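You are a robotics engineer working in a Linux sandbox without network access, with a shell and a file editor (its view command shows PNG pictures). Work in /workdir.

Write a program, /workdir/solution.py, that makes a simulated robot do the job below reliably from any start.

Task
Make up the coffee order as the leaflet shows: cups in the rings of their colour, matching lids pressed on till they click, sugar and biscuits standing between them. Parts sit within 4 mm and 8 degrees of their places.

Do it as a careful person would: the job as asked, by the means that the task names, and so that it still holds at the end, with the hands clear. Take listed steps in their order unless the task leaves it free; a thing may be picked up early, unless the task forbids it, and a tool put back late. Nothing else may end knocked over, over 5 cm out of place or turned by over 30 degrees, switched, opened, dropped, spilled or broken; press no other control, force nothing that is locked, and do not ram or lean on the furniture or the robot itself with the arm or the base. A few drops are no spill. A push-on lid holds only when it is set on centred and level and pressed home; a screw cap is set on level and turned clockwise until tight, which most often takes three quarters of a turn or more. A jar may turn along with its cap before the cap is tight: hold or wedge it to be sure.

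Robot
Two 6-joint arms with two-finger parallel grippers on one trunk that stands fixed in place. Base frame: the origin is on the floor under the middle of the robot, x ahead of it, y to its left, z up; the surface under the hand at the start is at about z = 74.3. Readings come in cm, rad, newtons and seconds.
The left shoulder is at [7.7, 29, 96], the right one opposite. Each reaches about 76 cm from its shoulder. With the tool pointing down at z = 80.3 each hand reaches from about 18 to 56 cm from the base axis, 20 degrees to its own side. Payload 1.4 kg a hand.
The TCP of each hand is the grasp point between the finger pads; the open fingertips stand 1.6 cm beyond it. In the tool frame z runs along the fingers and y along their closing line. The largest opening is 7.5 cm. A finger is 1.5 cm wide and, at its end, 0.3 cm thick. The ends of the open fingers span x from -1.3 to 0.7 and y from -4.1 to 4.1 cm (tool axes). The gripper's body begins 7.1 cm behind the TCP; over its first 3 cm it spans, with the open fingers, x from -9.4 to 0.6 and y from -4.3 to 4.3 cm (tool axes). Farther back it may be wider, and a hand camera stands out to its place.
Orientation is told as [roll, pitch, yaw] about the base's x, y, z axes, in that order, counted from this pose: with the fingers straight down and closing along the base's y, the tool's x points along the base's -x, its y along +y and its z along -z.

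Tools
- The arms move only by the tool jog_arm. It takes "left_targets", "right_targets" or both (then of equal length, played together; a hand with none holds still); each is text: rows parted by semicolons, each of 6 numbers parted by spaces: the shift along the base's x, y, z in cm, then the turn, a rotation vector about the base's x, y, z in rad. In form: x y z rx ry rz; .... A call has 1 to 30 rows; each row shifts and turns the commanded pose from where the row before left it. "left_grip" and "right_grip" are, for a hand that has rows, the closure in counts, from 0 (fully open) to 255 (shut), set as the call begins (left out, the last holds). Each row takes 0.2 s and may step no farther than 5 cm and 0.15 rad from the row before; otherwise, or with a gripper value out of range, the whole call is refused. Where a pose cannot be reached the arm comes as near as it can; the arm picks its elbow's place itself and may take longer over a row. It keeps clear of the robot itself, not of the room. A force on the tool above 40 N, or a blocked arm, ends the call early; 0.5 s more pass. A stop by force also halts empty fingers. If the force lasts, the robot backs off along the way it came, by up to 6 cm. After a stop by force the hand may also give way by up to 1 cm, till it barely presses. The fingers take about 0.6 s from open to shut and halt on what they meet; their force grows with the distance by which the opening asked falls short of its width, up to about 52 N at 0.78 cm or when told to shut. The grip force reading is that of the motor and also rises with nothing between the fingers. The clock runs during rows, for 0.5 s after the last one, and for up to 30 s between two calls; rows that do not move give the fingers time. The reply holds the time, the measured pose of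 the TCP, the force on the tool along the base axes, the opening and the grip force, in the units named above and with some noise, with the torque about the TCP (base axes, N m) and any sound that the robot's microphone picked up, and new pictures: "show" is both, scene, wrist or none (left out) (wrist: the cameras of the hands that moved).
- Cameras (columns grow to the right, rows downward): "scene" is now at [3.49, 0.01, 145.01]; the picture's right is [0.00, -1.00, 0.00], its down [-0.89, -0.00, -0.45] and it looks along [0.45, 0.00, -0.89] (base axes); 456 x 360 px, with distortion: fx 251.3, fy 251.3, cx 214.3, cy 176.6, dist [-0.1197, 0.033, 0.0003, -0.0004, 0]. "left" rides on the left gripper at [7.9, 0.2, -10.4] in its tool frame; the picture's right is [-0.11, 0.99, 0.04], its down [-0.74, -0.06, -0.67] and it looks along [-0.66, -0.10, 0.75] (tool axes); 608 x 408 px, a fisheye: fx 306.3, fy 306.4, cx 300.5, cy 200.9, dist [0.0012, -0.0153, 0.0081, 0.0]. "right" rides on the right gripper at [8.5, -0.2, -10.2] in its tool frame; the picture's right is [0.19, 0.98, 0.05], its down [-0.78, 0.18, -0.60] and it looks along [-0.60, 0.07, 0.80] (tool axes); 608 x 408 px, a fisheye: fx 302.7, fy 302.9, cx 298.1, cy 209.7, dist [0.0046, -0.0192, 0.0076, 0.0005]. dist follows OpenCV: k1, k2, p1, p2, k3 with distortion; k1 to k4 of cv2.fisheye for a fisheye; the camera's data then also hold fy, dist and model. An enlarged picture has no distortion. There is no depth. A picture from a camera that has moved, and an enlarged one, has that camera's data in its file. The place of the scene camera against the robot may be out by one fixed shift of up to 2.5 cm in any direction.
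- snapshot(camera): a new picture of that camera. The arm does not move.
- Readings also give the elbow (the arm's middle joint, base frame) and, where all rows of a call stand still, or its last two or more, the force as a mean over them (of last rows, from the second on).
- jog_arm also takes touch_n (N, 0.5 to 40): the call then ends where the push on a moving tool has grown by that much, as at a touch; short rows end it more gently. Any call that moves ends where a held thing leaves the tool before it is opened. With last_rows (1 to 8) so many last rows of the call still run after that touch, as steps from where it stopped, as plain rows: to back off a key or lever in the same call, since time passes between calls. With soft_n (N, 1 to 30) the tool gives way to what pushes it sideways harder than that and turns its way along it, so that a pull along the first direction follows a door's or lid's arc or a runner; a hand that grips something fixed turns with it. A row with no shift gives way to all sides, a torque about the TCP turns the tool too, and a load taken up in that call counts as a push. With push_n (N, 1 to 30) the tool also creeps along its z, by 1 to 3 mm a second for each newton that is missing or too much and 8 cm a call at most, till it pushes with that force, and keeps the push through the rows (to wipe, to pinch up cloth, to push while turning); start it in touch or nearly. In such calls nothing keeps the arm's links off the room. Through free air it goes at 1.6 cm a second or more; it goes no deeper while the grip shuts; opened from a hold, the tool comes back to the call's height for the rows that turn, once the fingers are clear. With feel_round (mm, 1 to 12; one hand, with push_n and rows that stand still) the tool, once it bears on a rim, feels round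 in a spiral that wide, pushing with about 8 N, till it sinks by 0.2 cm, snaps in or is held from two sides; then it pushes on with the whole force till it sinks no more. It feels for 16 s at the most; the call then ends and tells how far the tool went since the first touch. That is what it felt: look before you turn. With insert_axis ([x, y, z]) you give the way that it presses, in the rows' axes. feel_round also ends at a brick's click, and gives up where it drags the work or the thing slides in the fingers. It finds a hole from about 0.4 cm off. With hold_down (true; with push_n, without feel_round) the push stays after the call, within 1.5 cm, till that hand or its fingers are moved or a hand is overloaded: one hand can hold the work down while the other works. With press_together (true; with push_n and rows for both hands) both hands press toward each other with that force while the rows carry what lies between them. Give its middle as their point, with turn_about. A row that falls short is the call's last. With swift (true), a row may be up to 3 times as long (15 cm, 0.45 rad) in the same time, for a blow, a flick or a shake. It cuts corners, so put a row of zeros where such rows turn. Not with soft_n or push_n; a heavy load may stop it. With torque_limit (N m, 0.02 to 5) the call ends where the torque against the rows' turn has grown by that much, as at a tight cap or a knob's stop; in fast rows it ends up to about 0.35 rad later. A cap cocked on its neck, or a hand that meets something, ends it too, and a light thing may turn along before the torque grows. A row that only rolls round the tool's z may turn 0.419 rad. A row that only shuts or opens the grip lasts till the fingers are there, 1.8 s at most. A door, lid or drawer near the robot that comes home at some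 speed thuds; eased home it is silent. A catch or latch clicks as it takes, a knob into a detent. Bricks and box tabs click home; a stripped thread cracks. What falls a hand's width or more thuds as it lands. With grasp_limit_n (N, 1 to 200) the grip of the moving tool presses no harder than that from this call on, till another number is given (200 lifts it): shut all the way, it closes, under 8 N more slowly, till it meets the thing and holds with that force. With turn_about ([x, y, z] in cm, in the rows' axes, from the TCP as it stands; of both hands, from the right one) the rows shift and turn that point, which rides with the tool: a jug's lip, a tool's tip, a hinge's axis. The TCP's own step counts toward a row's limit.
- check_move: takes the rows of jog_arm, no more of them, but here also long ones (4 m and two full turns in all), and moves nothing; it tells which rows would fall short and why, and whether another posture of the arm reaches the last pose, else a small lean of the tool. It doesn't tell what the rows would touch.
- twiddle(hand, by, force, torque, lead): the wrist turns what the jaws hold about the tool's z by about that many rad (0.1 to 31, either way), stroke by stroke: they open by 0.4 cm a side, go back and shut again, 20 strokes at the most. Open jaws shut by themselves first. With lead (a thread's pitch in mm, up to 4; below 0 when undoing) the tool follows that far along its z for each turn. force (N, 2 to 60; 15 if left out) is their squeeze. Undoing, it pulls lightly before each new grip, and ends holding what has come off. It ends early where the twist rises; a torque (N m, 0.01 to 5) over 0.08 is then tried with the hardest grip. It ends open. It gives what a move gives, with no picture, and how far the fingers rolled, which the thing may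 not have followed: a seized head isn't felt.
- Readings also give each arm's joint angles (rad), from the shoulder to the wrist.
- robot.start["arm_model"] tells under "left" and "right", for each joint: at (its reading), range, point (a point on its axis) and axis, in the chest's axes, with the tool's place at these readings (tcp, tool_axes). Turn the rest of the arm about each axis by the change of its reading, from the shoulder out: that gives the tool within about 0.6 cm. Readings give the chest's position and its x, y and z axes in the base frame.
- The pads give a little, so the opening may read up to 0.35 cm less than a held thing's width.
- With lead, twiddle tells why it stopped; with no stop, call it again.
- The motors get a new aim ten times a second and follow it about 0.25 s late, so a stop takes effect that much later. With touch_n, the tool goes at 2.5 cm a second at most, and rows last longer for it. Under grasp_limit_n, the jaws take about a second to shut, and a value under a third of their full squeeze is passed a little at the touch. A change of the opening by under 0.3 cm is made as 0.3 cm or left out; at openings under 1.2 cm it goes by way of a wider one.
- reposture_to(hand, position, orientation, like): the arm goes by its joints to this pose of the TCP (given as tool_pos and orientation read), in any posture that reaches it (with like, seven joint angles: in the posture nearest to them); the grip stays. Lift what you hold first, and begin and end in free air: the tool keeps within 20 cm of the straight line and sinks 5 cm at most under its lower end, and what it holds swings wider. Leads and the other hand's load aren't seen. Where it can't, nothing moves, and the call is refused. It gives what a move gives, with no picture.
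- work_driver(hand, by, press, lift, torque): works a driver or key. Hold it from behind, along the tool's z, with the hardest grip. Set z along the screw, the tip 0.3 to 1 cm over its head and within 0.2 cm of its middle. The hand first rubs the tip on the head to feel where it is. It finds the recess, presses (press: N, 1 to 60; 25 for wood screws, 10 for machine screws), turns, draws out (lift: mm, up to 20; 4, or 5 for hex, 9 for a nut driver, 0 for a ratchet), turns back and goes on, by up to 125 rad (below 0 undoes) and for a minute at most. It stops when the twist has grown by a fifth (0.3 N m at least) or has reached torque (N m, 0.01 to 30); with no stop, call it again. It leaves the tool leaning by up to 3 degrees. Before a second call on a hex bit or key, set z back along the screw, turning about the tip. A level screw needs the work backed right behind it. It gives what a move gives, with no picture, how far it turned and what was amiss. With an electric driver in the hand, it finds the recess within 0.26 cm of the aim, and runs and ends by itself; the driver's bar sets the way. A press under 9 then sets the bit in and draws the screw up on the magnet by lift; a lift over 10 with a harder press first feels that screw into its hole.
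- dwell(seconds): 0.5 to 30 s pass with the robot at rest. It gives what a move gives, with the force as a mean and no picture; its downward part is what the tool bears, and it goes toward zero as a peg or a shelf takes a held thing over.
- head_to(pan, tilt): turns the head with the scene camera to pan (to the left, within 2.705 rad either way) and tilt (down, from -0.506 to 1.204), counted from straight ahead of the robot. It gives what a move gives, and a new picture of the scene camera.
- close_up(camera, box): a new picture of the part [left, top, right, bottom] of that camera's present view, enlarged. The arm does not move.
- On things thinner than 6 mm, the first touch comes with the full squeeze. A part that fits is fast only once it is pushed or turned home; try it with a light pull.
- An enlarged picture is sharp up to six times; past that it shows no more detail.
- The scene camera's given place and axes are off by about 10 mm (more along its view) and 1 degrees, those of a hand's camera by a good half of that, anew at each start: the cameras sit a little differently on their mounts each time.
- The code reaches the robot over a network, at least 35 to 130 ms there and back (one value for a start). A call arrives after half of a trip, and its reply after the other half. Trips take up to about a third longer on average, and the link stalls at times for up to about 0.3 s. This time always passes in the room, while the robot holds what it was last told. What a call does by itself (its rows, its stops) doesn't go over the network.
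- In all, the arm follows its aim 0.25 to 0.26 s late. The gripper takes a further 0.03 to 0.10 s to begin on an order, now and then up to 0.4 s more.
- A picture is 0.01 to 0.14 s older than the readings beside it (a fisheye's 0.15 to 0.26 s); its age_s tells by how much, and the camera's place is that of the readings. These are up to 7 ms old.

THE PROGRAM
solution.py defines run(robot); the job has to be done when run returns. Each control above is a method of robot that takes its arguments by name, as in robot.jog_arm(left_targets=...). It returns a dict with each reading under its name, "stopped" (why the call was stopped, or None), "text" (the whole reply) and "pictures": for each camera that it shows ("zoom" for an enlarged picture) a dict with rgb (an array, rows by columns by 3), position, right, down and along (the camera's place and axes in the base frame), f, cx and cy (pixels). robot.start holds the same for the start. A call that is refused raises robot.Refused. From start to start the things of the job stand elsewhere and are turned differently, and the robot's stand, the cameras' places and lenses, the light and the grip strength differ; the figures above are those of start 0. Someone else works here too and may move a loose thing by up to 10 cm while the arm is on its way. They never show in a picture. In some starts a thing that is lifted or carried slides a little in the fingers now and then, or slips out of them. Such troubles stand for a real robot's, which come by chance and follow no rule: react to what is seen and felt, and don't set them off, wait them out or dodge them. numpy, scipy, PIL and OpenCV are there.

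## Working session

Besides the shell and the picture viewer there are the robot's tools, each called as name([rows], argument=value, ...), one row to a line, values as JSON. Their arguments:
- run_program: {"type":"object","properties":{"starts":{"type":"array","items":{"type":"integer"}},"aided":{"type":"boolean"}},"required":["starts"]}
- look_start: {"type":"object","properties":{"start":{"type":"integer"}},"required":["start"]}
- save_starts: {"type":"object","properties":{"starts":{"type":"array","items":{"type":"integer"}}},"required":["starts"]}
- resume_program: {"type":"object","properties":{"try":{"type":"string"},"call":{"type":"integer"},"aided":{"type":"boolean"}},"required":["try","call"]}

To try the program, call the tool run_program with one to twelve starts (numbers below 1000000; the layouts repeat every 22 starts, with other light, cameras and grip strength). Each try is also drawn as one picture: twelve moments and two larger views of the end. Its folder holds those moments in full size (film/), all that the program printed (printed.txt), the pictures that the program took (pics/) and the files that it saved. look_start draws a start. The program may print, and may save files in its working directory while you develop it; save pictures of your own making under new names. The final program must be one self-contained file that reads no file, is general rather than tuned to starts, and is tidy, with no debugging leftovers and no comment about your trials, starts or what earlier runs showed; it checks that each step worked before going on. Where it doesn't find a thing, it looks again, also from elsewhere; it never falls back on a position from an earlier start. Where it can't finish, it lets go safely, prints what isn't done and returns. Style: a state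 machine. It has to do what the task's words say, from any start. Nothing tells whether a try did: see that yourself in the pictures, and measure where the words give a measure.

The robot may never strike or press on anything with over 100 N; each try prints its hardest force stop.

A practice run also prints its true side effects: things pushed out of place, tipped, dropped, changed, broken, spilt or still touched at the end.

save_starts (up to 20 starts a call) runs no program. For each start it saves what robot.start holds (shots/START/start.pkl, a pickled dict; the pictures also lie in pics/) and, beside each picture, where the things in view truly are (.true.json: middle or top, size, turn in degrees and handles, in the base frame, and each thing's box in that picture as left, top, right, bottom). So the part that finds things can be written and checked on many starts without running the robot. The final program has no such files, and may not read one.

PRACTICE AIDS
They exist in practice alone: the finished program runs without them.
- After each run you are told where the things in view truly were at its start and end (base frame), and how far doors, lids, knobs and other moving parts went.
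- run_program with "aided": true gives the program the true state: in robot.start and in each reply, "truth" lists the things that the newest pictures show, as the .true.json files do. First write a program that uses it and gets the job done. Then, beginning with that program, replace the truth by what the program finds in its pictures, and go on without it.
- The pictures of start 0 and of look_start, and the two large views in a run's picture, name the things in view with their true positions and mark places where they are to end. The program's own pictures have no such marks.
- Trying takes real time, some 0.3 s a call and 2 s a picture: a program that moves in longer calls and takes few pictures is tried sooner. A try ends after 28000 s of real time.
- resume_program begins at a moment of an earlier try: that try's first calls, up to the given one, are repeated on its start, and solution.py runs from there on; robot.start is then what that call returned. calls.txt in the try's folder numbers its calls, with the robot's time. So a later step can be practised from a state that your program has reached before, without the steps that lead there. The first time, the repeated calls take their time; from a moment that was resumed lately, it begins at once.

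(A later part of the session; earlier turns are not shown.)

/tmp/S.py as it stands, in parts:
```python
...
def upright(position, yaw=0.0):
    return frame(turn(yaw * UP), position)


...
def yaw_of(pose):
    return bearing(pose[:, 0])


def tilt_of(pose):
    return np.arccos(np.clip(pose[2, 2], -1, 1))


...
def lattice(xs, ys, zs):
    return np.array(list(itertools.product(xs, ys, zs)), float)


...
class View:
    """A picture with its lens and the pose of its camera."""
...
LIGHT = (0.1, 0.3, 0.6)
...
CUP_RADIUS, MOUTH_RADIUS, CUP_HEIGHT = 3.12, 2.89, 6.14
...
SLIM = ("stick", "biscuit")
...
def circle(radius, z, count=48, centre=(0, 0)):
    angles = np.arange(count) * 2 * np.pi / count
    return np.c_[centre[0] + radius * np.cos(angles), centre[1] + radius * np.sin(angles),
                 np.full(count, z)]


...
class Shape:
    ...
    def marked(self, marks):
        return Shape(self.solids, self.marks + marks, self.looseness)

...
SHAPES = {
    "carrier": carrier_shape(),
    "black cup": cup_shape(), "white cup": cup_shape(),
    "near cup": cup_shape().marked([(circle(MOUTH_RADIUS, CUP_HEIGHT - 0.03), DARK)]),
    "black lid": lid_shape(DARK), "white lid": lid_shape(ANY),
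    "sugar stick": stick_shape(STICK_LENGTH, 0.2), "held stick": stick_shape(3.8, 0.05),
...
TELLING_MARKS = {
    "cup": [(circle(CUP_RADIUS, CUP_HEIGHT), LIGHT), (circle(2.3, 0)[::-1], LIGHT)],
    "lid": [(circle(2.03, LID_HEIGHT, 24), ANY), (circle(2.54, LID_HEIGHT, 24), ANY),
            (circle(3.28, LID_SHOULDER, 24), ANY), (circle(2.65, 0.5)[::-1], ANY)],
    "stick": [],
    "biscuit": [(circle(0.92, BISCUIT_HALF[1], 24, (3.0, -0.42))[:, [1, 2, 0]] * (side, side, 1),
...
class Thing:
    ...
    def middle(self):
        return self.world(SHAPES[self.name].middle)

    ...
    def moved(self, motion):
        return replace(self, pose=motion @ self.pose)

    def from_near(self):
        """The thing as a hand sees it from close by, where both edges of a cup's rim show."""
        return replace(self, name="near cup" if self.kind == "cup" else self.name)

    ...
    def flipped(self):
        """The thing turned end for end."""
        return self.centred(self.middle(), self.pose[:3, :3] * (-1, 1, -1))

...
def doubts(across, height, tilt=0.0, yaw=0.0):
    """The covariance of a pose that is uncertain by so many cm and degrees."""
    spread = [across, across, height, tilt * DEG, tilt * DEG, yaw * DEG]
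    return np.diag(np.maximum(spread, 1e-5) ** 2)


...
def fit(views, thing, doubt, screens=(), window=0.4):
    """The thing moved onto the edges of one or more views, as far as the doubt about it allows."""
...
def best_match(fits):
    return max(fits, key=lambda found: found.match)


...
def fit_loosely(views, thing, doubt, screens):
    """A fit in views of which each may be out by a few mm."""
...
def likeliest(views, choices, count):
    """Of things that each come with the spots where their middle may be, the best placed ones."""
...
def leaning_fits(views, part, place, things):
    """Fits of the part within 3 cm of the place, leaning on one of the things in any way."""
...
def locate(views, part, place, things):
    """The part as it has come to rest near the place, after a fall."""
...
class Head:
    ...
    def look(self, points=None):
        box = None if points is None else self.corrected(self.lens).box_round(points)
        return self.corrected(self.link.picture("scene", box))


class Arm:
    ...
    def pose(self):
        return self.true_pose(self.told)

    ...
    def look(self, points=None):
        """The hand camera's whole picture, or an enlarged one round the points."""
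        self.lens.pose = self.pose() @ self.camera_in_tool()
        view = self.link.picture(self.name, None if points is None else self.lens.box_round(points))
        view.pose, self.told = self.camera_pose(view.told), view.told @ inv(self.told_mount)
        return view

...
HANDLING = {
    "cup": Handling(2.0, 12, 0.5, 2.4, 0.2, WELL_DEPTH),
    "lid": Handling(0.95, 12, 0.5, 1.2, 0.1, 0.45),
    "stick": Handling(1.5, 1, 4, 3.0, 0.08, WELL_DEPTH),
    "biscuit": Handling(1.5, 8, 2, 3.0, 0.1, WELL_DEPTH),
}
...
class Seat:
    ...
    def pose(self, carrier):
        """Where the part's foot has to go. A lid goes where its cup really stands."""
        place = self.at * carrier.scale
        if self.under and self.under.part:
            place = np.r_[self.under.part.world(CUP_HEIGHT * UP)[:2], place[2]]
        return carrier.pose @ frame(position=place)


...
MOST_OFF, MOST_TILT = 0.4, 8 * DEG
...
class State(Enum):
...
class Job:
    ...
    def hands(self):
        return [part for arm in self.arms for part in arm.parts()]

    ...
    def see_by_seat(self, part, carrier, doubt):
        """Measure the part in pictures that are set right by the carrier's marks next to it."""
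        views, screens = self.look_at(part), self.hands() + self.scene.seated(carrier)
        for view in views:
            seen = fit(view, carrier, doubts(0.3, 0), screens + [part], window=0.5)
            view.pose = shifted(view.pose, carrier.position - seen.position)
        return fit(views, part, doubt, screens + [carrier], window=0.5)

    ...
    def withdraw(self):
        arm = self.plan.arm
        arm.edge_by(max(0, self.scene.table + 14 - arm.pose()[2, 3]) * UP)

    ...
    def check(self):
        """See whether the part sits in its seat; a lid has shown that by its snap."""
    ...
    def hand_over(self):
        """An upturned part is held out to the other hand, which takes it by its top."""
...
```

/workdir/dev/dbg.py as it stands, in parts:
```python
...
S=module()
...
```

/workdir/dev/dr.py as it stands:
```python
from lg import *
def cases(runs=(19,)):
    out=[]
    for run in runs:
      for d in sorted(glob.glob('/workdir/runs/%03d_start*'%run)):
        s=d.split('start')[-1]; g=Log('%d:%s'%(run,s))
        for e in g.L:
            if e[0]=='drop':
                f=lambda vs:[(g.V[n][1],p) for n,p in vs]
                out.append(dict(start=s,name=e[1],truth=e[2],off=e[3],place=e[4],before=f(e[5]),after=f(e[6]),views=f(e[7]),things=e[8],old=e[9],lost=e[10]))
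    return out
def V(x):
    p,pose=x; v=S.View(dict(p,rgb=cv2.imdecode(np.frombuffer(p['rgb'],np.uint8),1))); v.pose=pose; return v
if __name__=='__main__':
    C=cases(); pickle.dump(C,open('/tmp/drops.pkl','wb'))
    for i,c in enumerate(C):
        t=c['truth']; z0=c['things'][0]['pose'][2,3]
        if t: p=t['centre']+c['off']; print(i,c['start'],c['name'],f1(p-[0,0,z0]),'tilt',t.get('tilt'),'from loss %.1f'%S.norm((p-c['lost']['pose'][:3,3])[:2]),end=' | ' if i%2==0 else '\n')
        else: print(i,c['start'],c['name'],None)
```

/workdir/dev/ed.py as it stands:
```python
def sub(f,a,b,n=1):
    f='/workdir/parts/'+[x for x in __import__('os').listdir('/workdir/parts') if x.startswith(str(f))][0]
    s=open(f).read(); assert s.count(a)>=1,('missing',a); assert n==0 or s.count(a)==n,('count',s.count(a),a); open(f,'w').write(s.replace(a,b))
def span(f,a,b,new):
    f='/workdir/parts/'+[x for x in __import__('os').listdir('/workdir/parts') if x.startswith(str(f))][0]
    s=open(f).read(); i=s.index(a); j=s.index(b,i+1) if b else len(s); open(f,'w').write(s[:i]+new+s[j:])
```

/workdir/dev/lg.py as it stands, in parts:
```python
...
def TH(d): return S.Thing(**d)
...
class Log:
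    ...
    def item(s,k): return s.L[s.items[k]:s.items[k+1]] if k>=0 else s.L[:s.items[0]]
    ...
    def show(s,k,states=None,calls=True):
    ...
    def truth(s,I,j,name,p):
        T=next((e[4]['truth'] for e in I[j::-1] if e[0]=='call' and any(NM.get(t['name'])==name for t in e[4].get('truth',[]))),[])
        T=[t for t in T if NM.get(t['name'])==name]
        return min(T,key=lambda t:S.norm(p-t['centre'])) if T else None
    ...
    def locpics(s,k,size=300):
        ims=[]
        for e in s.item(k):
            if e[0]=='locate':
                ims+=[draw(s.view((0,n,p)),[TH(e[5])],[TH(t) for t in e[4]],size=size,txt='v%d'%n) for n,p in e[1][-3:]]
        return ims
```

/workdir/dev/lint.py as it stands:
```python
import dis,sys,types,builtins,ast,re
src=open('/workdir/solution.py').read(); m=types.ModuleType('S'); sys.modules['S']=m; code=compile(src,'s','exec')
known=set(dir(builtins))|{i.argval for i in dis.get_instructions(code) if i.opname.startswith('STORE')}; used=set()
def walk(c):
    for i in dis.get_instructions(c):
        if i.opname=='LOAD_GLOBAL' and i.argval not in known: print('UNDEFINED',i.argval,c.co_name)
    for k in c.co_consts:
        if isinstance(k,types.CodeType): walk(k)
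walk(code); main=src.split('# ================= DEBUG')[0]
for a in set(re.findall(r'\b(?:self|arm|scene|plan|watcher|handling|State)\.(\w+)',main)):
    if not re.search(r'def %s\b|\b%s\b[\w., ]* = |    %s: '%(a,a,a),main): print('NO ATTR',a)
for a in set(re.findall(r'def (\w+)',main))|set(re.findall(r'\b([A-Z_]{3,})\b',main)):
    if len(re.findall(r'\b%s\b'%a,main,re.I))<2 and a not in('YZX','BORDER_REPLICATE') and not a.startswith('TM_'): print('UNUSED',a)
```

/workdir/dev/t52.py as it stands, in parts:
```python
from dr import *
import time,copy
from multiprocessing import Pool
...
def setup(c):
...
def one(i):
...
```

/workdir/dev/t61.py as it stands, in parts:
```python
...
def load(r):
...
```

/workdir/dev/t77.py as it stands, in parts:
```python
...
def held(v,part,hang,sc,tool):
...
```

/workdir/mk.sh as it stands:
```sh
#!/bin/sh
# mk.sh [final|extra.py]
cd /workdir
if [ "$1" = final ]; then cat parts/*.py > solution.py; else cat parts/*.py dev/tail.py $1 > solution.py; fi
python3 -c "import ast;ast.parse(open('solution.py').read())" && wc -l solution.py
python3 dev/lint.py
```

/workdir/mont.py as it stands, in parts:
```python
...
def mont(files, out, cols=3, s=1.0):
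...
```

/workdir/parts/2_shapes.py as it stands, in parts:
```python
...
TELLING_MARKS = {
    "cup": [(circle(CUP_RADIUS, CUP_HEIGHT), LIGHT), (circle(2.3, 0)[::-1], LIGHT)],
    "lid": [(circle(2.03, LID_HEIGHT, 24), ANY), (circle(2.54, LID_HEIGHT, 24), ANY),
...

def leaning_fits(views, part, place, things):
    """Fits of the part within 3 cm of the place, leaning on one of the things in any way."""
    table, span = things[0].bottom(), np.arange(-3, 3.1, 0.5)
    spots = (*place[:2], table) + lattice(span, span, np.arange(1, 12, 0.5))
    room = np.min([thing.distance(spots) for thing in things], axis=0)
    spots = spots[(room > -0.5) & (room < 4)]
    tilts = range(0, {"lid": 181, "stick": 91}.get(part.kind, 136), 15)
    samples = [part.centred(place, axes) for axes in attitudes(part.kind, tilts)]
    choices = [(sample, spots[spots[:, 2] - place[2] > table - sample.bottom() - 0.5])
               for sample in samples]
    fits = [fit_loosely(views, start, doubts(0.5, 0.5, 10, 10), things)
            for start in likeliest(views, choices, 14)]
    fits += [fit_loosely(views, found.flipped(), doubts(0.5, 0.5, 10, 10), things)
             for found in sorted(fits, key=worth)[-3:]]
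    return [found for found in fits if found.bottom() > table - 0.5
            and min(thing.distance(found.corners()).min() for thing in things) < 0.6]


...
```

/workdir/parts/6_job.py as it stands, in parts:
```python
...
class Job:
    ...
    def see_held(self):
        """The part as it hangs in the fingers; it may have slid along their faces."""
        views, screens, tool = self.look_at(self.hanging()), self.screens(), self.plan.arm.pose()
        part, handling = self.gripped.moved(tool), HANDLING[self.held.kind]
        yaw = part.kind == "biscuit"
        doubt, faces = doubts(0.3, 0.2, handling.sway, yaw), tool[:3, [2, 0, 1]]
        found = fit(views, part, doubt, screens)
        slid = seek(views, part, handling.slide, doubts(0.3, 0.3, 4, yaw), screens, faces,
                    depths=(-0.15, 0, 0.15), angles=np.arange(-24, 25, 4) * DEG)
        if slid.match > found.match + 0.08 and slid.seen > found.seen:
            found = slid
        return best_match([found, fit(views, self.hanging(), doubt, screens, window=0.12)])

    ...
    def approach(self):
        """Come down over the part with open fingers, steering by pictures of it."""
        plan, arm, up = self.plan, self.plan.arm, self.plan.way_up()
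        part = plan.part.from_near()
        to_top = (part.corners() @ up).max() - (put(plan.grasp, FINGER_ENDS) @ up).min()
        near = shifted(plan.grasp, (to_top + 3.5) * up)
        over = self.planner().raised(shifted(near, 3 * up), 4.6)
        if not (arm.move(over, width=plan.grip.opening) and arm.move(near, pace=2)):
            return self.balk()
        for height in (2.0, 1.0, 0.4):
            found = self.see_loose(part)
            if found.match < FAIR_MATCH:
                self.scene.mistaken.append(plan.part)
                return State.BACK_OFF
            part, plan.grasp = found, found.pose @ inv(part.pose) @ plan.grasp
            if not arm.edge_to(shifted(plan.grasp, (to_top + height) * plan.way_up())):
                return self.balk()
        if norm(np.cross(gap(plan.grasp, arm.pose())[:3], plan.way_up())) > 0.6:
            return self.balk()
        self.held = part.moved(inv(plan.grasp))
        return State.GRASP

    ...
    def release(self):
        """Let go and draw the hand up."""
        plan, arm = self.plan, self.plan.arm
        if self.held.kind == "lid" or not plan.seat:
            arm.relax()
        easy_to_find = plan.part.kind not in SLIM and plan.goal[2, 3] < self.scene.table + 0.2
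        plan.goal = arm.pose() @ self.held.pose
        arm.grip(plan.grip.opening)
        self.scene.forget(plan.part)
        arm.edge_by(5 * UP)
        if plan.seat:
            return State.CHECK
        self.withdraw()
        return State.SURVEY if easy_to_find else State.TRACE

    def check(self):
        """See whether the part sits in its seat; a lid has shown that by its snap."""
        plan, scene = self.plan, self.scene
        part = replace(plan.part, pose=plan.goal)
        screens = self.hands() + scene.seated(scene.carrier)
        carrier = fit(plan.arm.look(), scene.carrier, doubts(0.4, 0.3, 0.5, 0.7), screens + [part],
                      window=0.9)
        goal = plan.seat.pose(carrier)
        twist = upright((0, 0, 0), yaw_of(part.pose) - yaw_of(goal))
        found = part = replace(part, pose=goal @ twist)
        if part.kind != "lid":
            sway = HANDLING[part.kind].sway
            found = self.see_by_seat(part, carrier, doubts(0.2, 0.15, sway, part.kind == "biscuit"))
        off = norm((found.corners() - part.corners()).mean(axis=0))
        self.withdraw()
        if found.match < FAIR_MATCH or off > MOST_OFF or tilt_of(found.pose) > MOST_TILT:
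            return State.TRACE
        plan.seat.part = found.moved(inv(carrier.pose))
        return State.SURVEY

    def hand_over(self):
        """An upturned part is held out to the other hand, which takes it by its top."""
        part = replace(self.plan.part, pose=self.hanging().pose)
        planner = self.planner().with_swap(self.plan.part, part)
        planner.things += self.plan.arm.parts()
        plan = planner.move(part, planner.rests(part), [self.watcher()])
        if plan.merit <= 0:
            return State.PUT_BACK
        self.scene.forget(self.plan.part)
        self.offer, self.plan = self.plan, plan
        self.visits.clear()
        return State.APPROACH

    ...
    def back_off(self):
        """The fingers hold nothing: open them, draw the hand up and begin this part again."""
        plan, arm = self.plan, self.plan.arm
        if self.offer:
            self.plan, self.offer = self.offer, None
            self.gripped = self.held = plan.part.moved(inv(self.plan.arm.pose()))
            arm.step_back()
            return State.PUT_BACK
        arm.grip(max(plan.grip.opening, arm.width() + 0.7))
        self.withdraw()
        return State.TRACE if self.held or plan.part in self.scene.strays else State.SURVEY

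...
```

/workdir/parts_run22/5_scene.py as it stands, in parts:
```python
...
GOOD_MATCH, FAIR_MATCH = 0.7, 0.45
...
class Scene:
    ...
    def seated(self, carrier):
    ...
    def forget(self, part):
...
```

View /workdir/v/a.png

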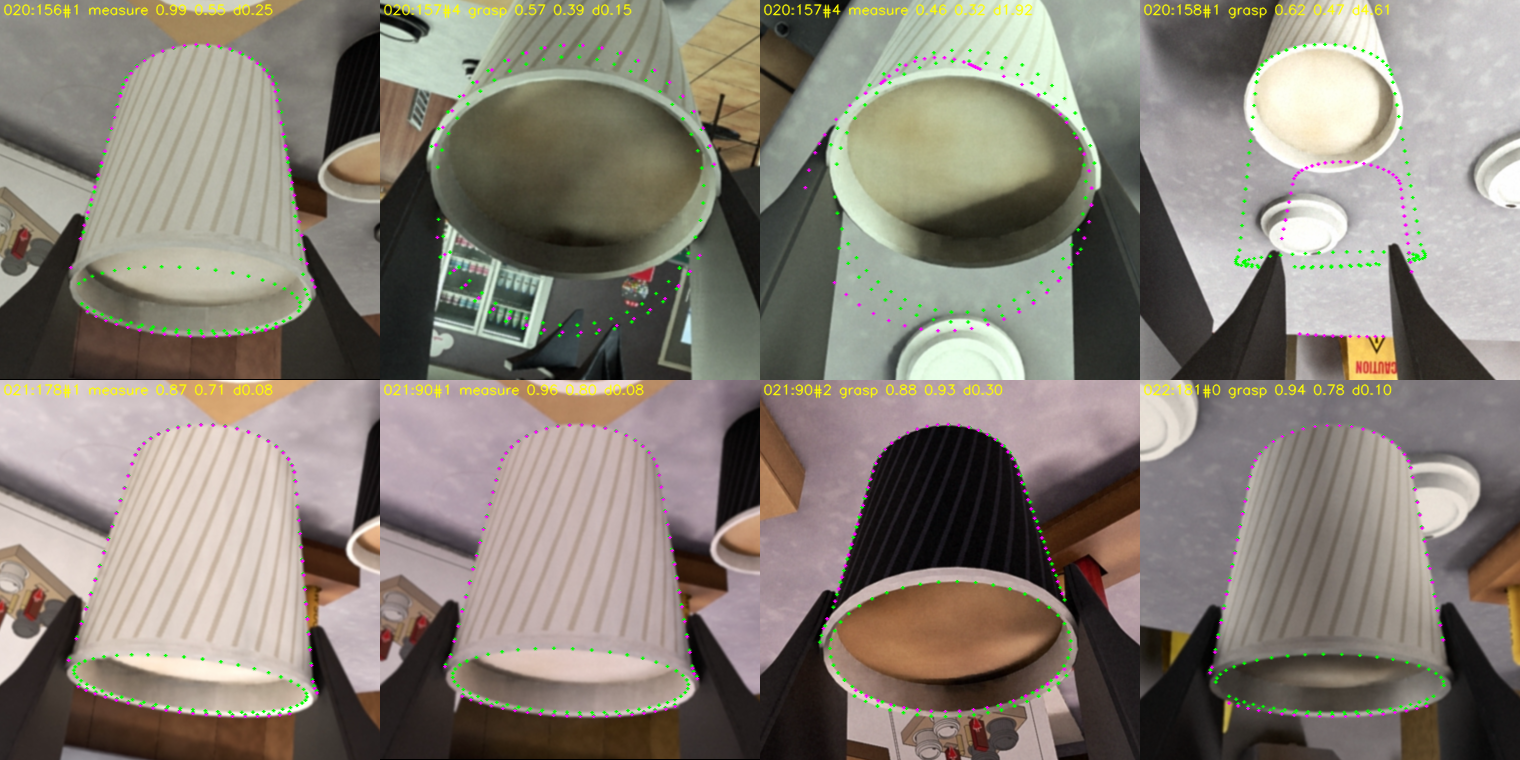

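```bash
cd /workdir/dev && export OMP_NUM_THREADS=1 && python3 - <<'E'
from ed import *
sub(6,'''        found = fit(views, part, doubt, screens)
        slid =''','''        found = best_match(fit(views, each, doubt, screens) for each in (part, part.from_near()))
        slid =''')
sub(6,'''        self.held = part.moved(inv(plan.grasp))
''','''        self.held = replace(plan.part, pose=inv(plan.grasp) @ part.pose)
''')
span(6,'    def check(self):','    def hand_over(self):','''    def check(self):
        """See whether the part sits in its seat; a lid shows that by its snap."""
        plan, scene, kind = self.plan, self.scene, self.held.kind
        part = replace(plan.part.from_near(), pose=plan.goal)
        screens = self.hands() + scene.seated(scene.carrier)
        carrier = fit(plan.arm.look(), scene.carrier, doubts(0.4, 0.3, 0.5, 0.7), screens + [part],
                      window=0.9)
        goal = plan.seat.pose(carrier)
        part.pose = goal @ upright((0, 0, 0), yaw_of(part.pose) - yaw_of(goal))
        if kind == "lid":
            found, sits = part, self.link.snaps > 0
        else:
            doubt = doubts(0.2, 0.15, HANDLING[kind].sway, kind == "biscuit")
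            found = self.see_by_seat(part, carrier, doubt)
            sits = (found.match > (FAIR_MATCH if kind in SLIM else GOOD_MATCH)
                    and norm(found.middle() - part.middle()) < MOST_OFF
                    and tilt_of(found.pose) < MOST_TILT)
        self.withdraw()
        if not sits:
            return State.TRACE
        scene.forget(plan.part)
        plan.seat.part = found.moved(inv(carrier.pose))
        return State.SURVEY

''')
sub(6,'''        self.withdraw()
        return State.TRACE if self.held or plan.part in self.scene.strays else State.SURVEY
''','''        self.withdraw()
        if plan.seat and self.visits[State.MEASURE]:
            return State.CHECK
        return State.TRACE if self.held or plan.part in self.scene.strays else State.SURVEY
''')
sub(6,'''"""The fingers hold nothing: open them, draw the hand up and begin this part again."""''','''"""The fingers hold nothing: open them, draw the hand up and see where the part is."""''')
E
cd .. && ./mk.sh; awk 'length>100' parts/*.py; sed -n 36,60p parts/5_scene.py
```

```text
2170 solution.py
NO ATTR mean
UNUSED MORPH_CLOSE
UNUSED MORPH_OPEN
UNUSED ZYZ
UNUSED INTER_LINEAR

    def forget(self, part):
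        self.loose = [thing for thing in self.loose if thing is not part]
        self.strays = [thing for thing in self.strays if thing is not part]

    def find_leaflet(self, view):
        """Find the leaflet, so that no hand meets it and its drawings aren't taken for parts."""
        behind = upright(self.carrier.position + (22, 0, 0))
        found = best_match(seek(view, Thing("leaflet", behind, scale), 20, doubts(2, 0, 0, 4),
                                angles=np.arange(-18, 19, 3) * DEG)
                           for scale in np.arange(0.92, 1.1, 0.02))
        if found.match > GOOD_MATCH:
            self.fixtures.append(found)

    def see_carrier(self, camera, doubt, screens=()):
        """The carrier as the camera sees it; it is sought farther off if it has been moved."""
        view = camera.look(self.carrier.position + CARRIER_BOX)
        near = seek(view, self.carrier, 1.5, doubt, [*screens, *self.seated(self.carrier)])
        if near.match > GOOD_MATCH:
            return near
        view = camera.look(self.carrier.position + 1.7 * CARRIER_BOX)
        far = seek(view, self.carrier, 12, doubt, [*screens, *self.seated(self.carrier)],
                   angles=np.arange(-48, 49, 4) * DEG)
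        far = fit(view, far, doubt, [*screens, *self.seated(far)], window=0.9)
        return far if far.match > near.match + 0.1 else near
```

```bash
cd /workdir/dev && export OMP_NUM_THREADS=1 && cat > t75.py <<'E'
from lg import *
g=Log('22:95')
g.show(7,states=['grasp'])
mont(g.locpics(7)[:12],'/workdir/v/a.png',6)
E
python3 t75.py | cut -c1-170
```

```text
#7 call 513 black cup right merit 2.0 lean 21 at [40.7 -0.7] hd 45 -> [40.7 -0.6] hd 38
-- grasp
522 [-0.19 -0.09 -1.16]  -> [40.55 -0.73 8.07] F [0 -0 0] w7.49 g0 T[41.1 0.0 77.2]0 
523 [-0.03 0.03 -1.00]  -> [40.52 -0.79 6.87] F [-1 -1 0] w7.49 g0 T[41.1 0.0 77.2]0 
524 [-0.02 0.02 -0.81]  -> [40.55 -0.75 6.09] F [-0 0 2] w7.49 g0 T[41.1 0.0 77.2]0 
525 [0.00 0.00 0.00] {'grasp_limit_n': 12, 'grip': 255} -> [40.50 -0.80 5.90] F [0 0 1] w5.97 g14 T[41.1 0.1 77.2]0 
526 [0.16 0.06 2.96]  -> [40.21 -1.07 7.81] F [-0 0 -2] w5.97 g15 T[40.9 -0.1 79.1]1 
527 [0.07 -0.10 7.38]  -> [40.62 -0.84 15.91] F [-6 -5 -2] w3.10 g0 T[41.9 0.4 78.3]42 {'stopped': 'stopped in row 13 (right hand): the held thing left the tool; the comm
```

View /workdir/v/a.png

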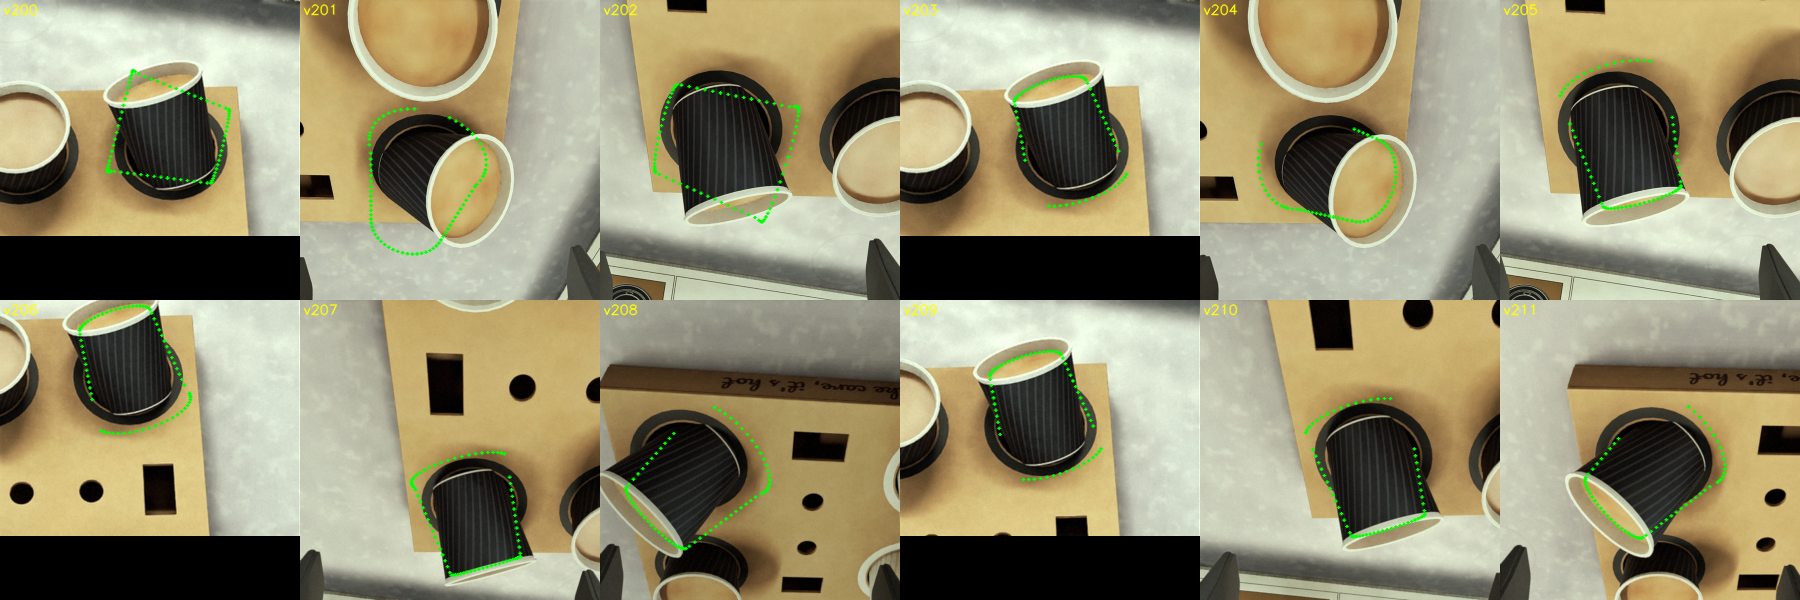

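```bash
cd /workdir/dev && export OMP_NUM_THREADS=1 && cat > t78.py <<'E'
from lg import *
import os
from dataclasses import replace
from multiprocessing import Pool
if not os.path.exists('/tmp/cuploc.pkl'):
    C=[]
    for d in sorted(glob.glob('/workdir/runs/0*/log.pkl')):
        r,s=re.match(r'.*/(\d+)_start(\d+)/',d).groups()
        if int(r)<19: continue
        g=Log('%s:%s'%(r,s))
        for k in range(len(g.items)-1):
            I=g.item(k)
            for j,e in enumerate(I):
                if e[0]=='locate' and 'cup' in e[2]['name']:
                    car=TH(e[4][0]); tc=g.truth(I,j,'carrier',car.position); t=g.truth(I,j,e[2]['name'],e[3])
                    if t is None or tc is None: continue
                    C.append(dict(id='%s:%s#%d'%(r,s,k),views=[(g.V[n][1],p) for n,p in e[1][-3:]],part=e[2],place=e[3],things=e[4],old=e[5],truth=t,off=car.middle()-tc['centre']))
    pickle.dump(C,open('/tmp/cuploc.pkl','wb'))
C=pickle.load(open('/tmp/cuploc.pkl','rb'))
def V(p,pose):
    if isinstance(p['rgb'],bytes): p=dict(p,rgb=cv2.imdecode(np.frombuffer(p['rgb'],np.uint8),1))
    v=S.View(p); v.pose=pose; return v
M=S.TELLING_MARKS['cup'][:2]
VAR={'old':M,'dark':M+[(S.circle(2.89,6.11),S.DARK)]}
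def one(i):
    c=C[i]; out='%d %s %s T%d d%.0f:'%(i,c['id'],c['part']['name'][0],c['truth']['tilt'],S.norm((c['place']-c['truth']['centre']-c['off'])[:2]))
    for n in sys.argv[1:]:
        for col in('black','white'): S.SHAPES['fallen %s cup'%col]=S.SHAPES['black cup'].marked(VAR[n])
        f=S.locate([V(*x) for x in c['views']],TH(c['part']),c['place'],[TH(t) for t in c['things']])
        out+=' | m%.2f e%.1f t%.0f'%(f.match,S.norm(f.middle()-c['truth']['centre']-c['off']),np.degrees(S.tilt_of(f.pose)))
    return out
if __name__=='__main__':
    with Pool(2) as P: print('\n'.join(P.map(one,range(len(C)),1)))
E
time python3 t78.py old dark
```

```text
Still running in the background as job /tmp/bash_jobs.1000/cb5b86ea5da1 (pid 23588).
```

```bash
cat /tmp/bash_jobs.1000/cb5b86ea5da1/stdout
```

```text
0 020:157#2 w T0 d1: | m0.93 e0.4 t0 | m0.93 e0.4 t0
1 020:157#3 w T82 d3: | m0.77 e0.3 t82 | m0.82 e0.3 t82
2 020:158#1 w T0 d3: | m0.96 e0.5 t0 | m0.96 e0.3 t0
3 020:159#1 w T0 d1: | m0.98 e0.2 t0 | m0.97 e0.2 t0
4 021:161#3 b T0 d7: | m0.45 e8.4 t105 | m0.45 e8.4 t105
5 021:161#4 b T0 d8: | m0.35 e7.6 t136 | m0.35 e7.6 t136
6 021:161#5 b T0 d8: | m0.37 e7.7 t138 | m0.37 e7.7 t138
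7 021:161#6 b T0 d7: | m0.40 e9.9 t129 | m0.40 e9.9 t129
8 021:161#7 b T0 d7: | m0.39 e9.9 t128 | m0.39 e9.9 t128
9 021:161#8 b T0 d8: | m0.38 e9.9 t129 | m0.38 e9.9 t129
10 021:161#9 b T0 d7: | m0.45 e8.3 t112 | m0.45 e8.3 t112
11 021:161#10 b T0 d7: | m0.40 e10.0 t130 | m0.40 e10.0 t130
12 021:161#11 b T0 d7: | m0.34 e12.6 t82 | m0.34 e12.5 t82
13 021:161#12 b T0 d8: | m0.48 e8.0 t79 | m0.35 e7.6 t134
14 021:161#13 b T0 d8: | m0.38 e12.5 t82 | m0.31 e12.5 t82
15 021:176#4 w T0 d6: | m0.44 e9.1 t108 | m0.44 e9.1 t108
16 021:176#5 w T0 d7: | m0.45 e9.0 t109 | m0.45 e9.0 t109
17 021:176#6 w T0 d7: | m0.41 e6.3 t180 | m0.41 e6.3 t180
18 021:176#7 w T0 d6: | m0.45 e6.3 t180 | m0.45 e6.3 t180
19 021:176#8 w T0 d7: | m0.48 e9.1 t108 | m0.48 e9.1 t108
20 021:176#9 w T0 d6: | m0.41 e6.3 t180 | m0.41 e6.3 t180
21 021:176#10 w T0 d5: | m0.41 e6.2 t180 | m0.41 e6.2 t180
22 021:176#11 w T0 d6: | m0.42 e7.4 t51 | m0.44 e7.8 t82
23 021:177#0 b T0 d2: | m0.87 e0.1 t0 | m0.89 e0.1 t0
24 021:90#3 b T0 d4: | m0.45 e0.9 t180 | m0.45 e0.9 t180
25 021:90#3 b T0 d3: | m0.89 e0.2 t0 | m0.92 e0.2 t0
26 021:92#3 w T0 d3: | m0.97 e0.2 t0 | m0.97 e0.2 t0
27 021:95#3 b T0 d7: | m0.42 e12.1 t82 | m0.37 e12.1 t82
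28 021:95#4 b T0 d7: | m0.38 e14.0 t82 | m0.38 e14.0 t82
29 021:95#5 b T0 d7: | m0.43 e12.2 t82 | m0.40 e12.0 t82
30 021:95#6 b T0 d8: | m0.45 e12.2 t82 | m0.38 e12.1 t82
31 021:95#7 b T0 d8: | m0.39 e10.0 t127 | m0.36 e12.2 t82
32 021:95#8 b T0 d8: | m0.43 e12.2 t82 | m0.38 e12.2 t82
33 021:95#9 b T0 d8: | m0.41 e12.1 t82 | m0.35 e12.2 t82
34 021:95#10 b T0 d8: | m0.45 e7.7 t137 | m0.45 e7.7 t137
35 021:95#11 b T0 d8: | m0.59 e7.7 t177 | m0.39 e12.2 t82
36 021:95#12 b T0 d7: | m0.41 e7.2 t136 | m0.46 e9.9 t128
37 021:95#13 b T0 d7: | m0.42 e9.8 t130 | m0.32 e6.5 t82
38 022:161#1 w T0 d4: | m0.96 e0.3 t0 | m0.96 e0.3 t0
39 022:95#2 b T0 d1: | m0.46 e0.6 t180 | m0.46 e0.6 t180
40 022:95#3 b T0 d0: | m0.45 e0.6 t180 | m0.45 e0.6 t180
41 022:95#6 b T0 d5: | m0.36 e6.8 t82 | m0.34 e2.8 t82
42 022:95#6 b T0 d3: | m0.86 e0.3 t1 | m0.49 e0.6 t180
43 022:95#7 b T42 d1: | m0.52 e2.5 t82 | m0.46 e0.8 t136
44 022:95#7 b T42 d1: | m0.43 e1.3 t82 | m0.52 e0.7 t136
45 022:95#7 b T42 d5: | m0.51 e1.2 t133 | m0.43 e2.1 t82
46 022:95#7 b T42 d1: | m0.59 e0.7 t135 | m0.64 e0.8 t41
47 022:95#7 b T42 d12: | m0.43 e16.9 t120 | m0.50 e15.8 t95
48 022:95#7 b T0 d4: | m0.39 e2.5 t82 | m0.43 e3.1 t180
49 022:95#7 b T0 d17: | m0.42 e17.3 t82 | m0.40 e16.3 t82
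50 022:95#7 b T0 d9: | m0.30 e7.1 t82 | m0.30 e7.1 t82
```

```bash
cd /workdir/dev && export OMP_NUM_THREADS=1 && cp /tmp/loc_all.pkl /tmp/loc_all_old.pkl; python3 - <<'E'
from ed import *
sub(2,'''def leaning_fits(views, part, place, things):
    """Fits of the part within 3 cm of the place, leaning on one of the things in any way."""
''','''def leaning_fits(views, part, place, things, resting):
    """Fits of the part within 3 cm of the place, leaning on one of the things in any way. The
    best of these and of the resting fits are also tried end for end."""
''')
sub(2,'''    fits += [fit_loosely(views, found.flipped(), doubts(0.5, 0.5, 10, 10), things)
             for found in sorted(fits, key=worth)[-3:]]
''','''    for found in sorted(fits, key=worth)[-3:] + sorted(resting, key=worth)[-1:]:
        near = found.middle() + 0.4 * lattice(span, span, span)
        fits += [fit_loosely(views, start, doubts(0.5, 0.5, 10, 10), things)
                 for start in likeliest(views, [(found.flipped(), near)], 2)]
''')
sub(2,'''    "cup": [(circle(CUP_RADIUS, CUP_HEIGHT), LIGHT), (circle(2.3, 0)[::-1], LIGHT)],''','''    "cup": [(circle(CUP_RADIUS, CUP_HEIGHT), LIGHT), (circle(2.3, 0)[::-1], LIGHT),
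            *SHAPES["near cup"].marks],''')
E
sed -i 's/P.map(one,range(len(C)),1)/P.map(one,[0,1,23,24,25,26,35,39,40,41,42,43,44,45,46],1)/' t78.py; time python3 t78.py dark
```

```text
multiprocessing.pool.RemoteTraceback: 
"""
Traceback (most recent call last):
  File "/workdir/dev/t78.py", line 29, in one
    f=S.locate([V(*x) for x in c['views']],TH(c['part']),c['place'],[TH(t) for t in c['things']])
  File "/tmp/S.py", line 665, in locate
    best = max(resting + leaning_fits(views, fallen, place, things), key=belief)
                         ~~~~~~~~~~~~^^^^^^^^^^^^^^^^^^^^^^^^^^^^^^
TypeError: leaning_fits() missing 1 required positional argument: 'resting'
"""

The above exception was the direct cause of the following exception:

Traceback (most recent call last):
  File "/workdir/dev/t78.py", line 33, in <module>
    with Pool(2) as P: print('\n'.join(P.map(one,[0,1,23,24,25,26,35,39,40,41,42,43,44,45,46],1)))
                                       ~~~~~^^^^^^^^^^^^^^^^^^^^^^^^^^^^^^^^^^^^^^^^^^^^^^^^^^^^
TypeError: leaning_fits() missing 1 required positional argument: 'resting'

real	0m26.434s
user	0m47.552s
sys	0m0.811s
```

```bash
cd /workdir/dev && export OMP_NUM_THREADS=1 && python3 - <<'E'
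from ed import *
sub(2,'''resting + leaning_fits(views, fallen, place, things), key''','''resting + leaning_fits(views, fallen, place, things, resting), key''')
E
time python3 t78.py dark
```

```text
0 020:157#2 w T0 d1: | m0.93 e0.4 t0
1 020:157#3 w T82 d3: | m0.82 e0.3 t82
23 021:177#0 b T0 d2: | m0.89 e0.1 t0
24 021:90#3 b T0 d4: | m0.45 e0.9 t180
25 021:90#3 b T0 d3: | m0.92 e0.2 t0
26 021:92#3 w T0 d3: | m0.97 e0.2 t0
35 021:95#11 b T0 d8: | m0.39 e12.2 t82
39 022:95#2 b T0 d1: | m0.88 e0.2 t1
40 022:95#3 b T0 d0: | m0.88 e0.2 t1
41 022:95#6 b T0 d5: | m0.34 e2.8 t82
42 022:95#6 b T0 d3: | m0.89 e0.2 t0
43 022:95#7 b T42 d1: | m0.84 e0.1 t42
44 022:95#7 b T42 d1: | m0.82 e0.1 t42
45 022:95#7 b T42 d5: | m0.43 e2.1 t82
46 022:95#7 b T42 d1: | m0.77 e0.2 t42
real	1m43.804s
user	3m12.417s
sys	0m2.048s
```

```bash
cd /workdir && ./mk.sh | head -1; awk 'length>100' parts/*.py; cp -r parts parts_run23; cd dev; export OMP_NUM_THREADS=1; nohup python3 t52.py > /tmp/t52.out 2>&1 &
```

```text
2174 solution.pyException ignored on flushing sys.stdout:
BrokenPipeError: [Errno 32] Broken pipe
```

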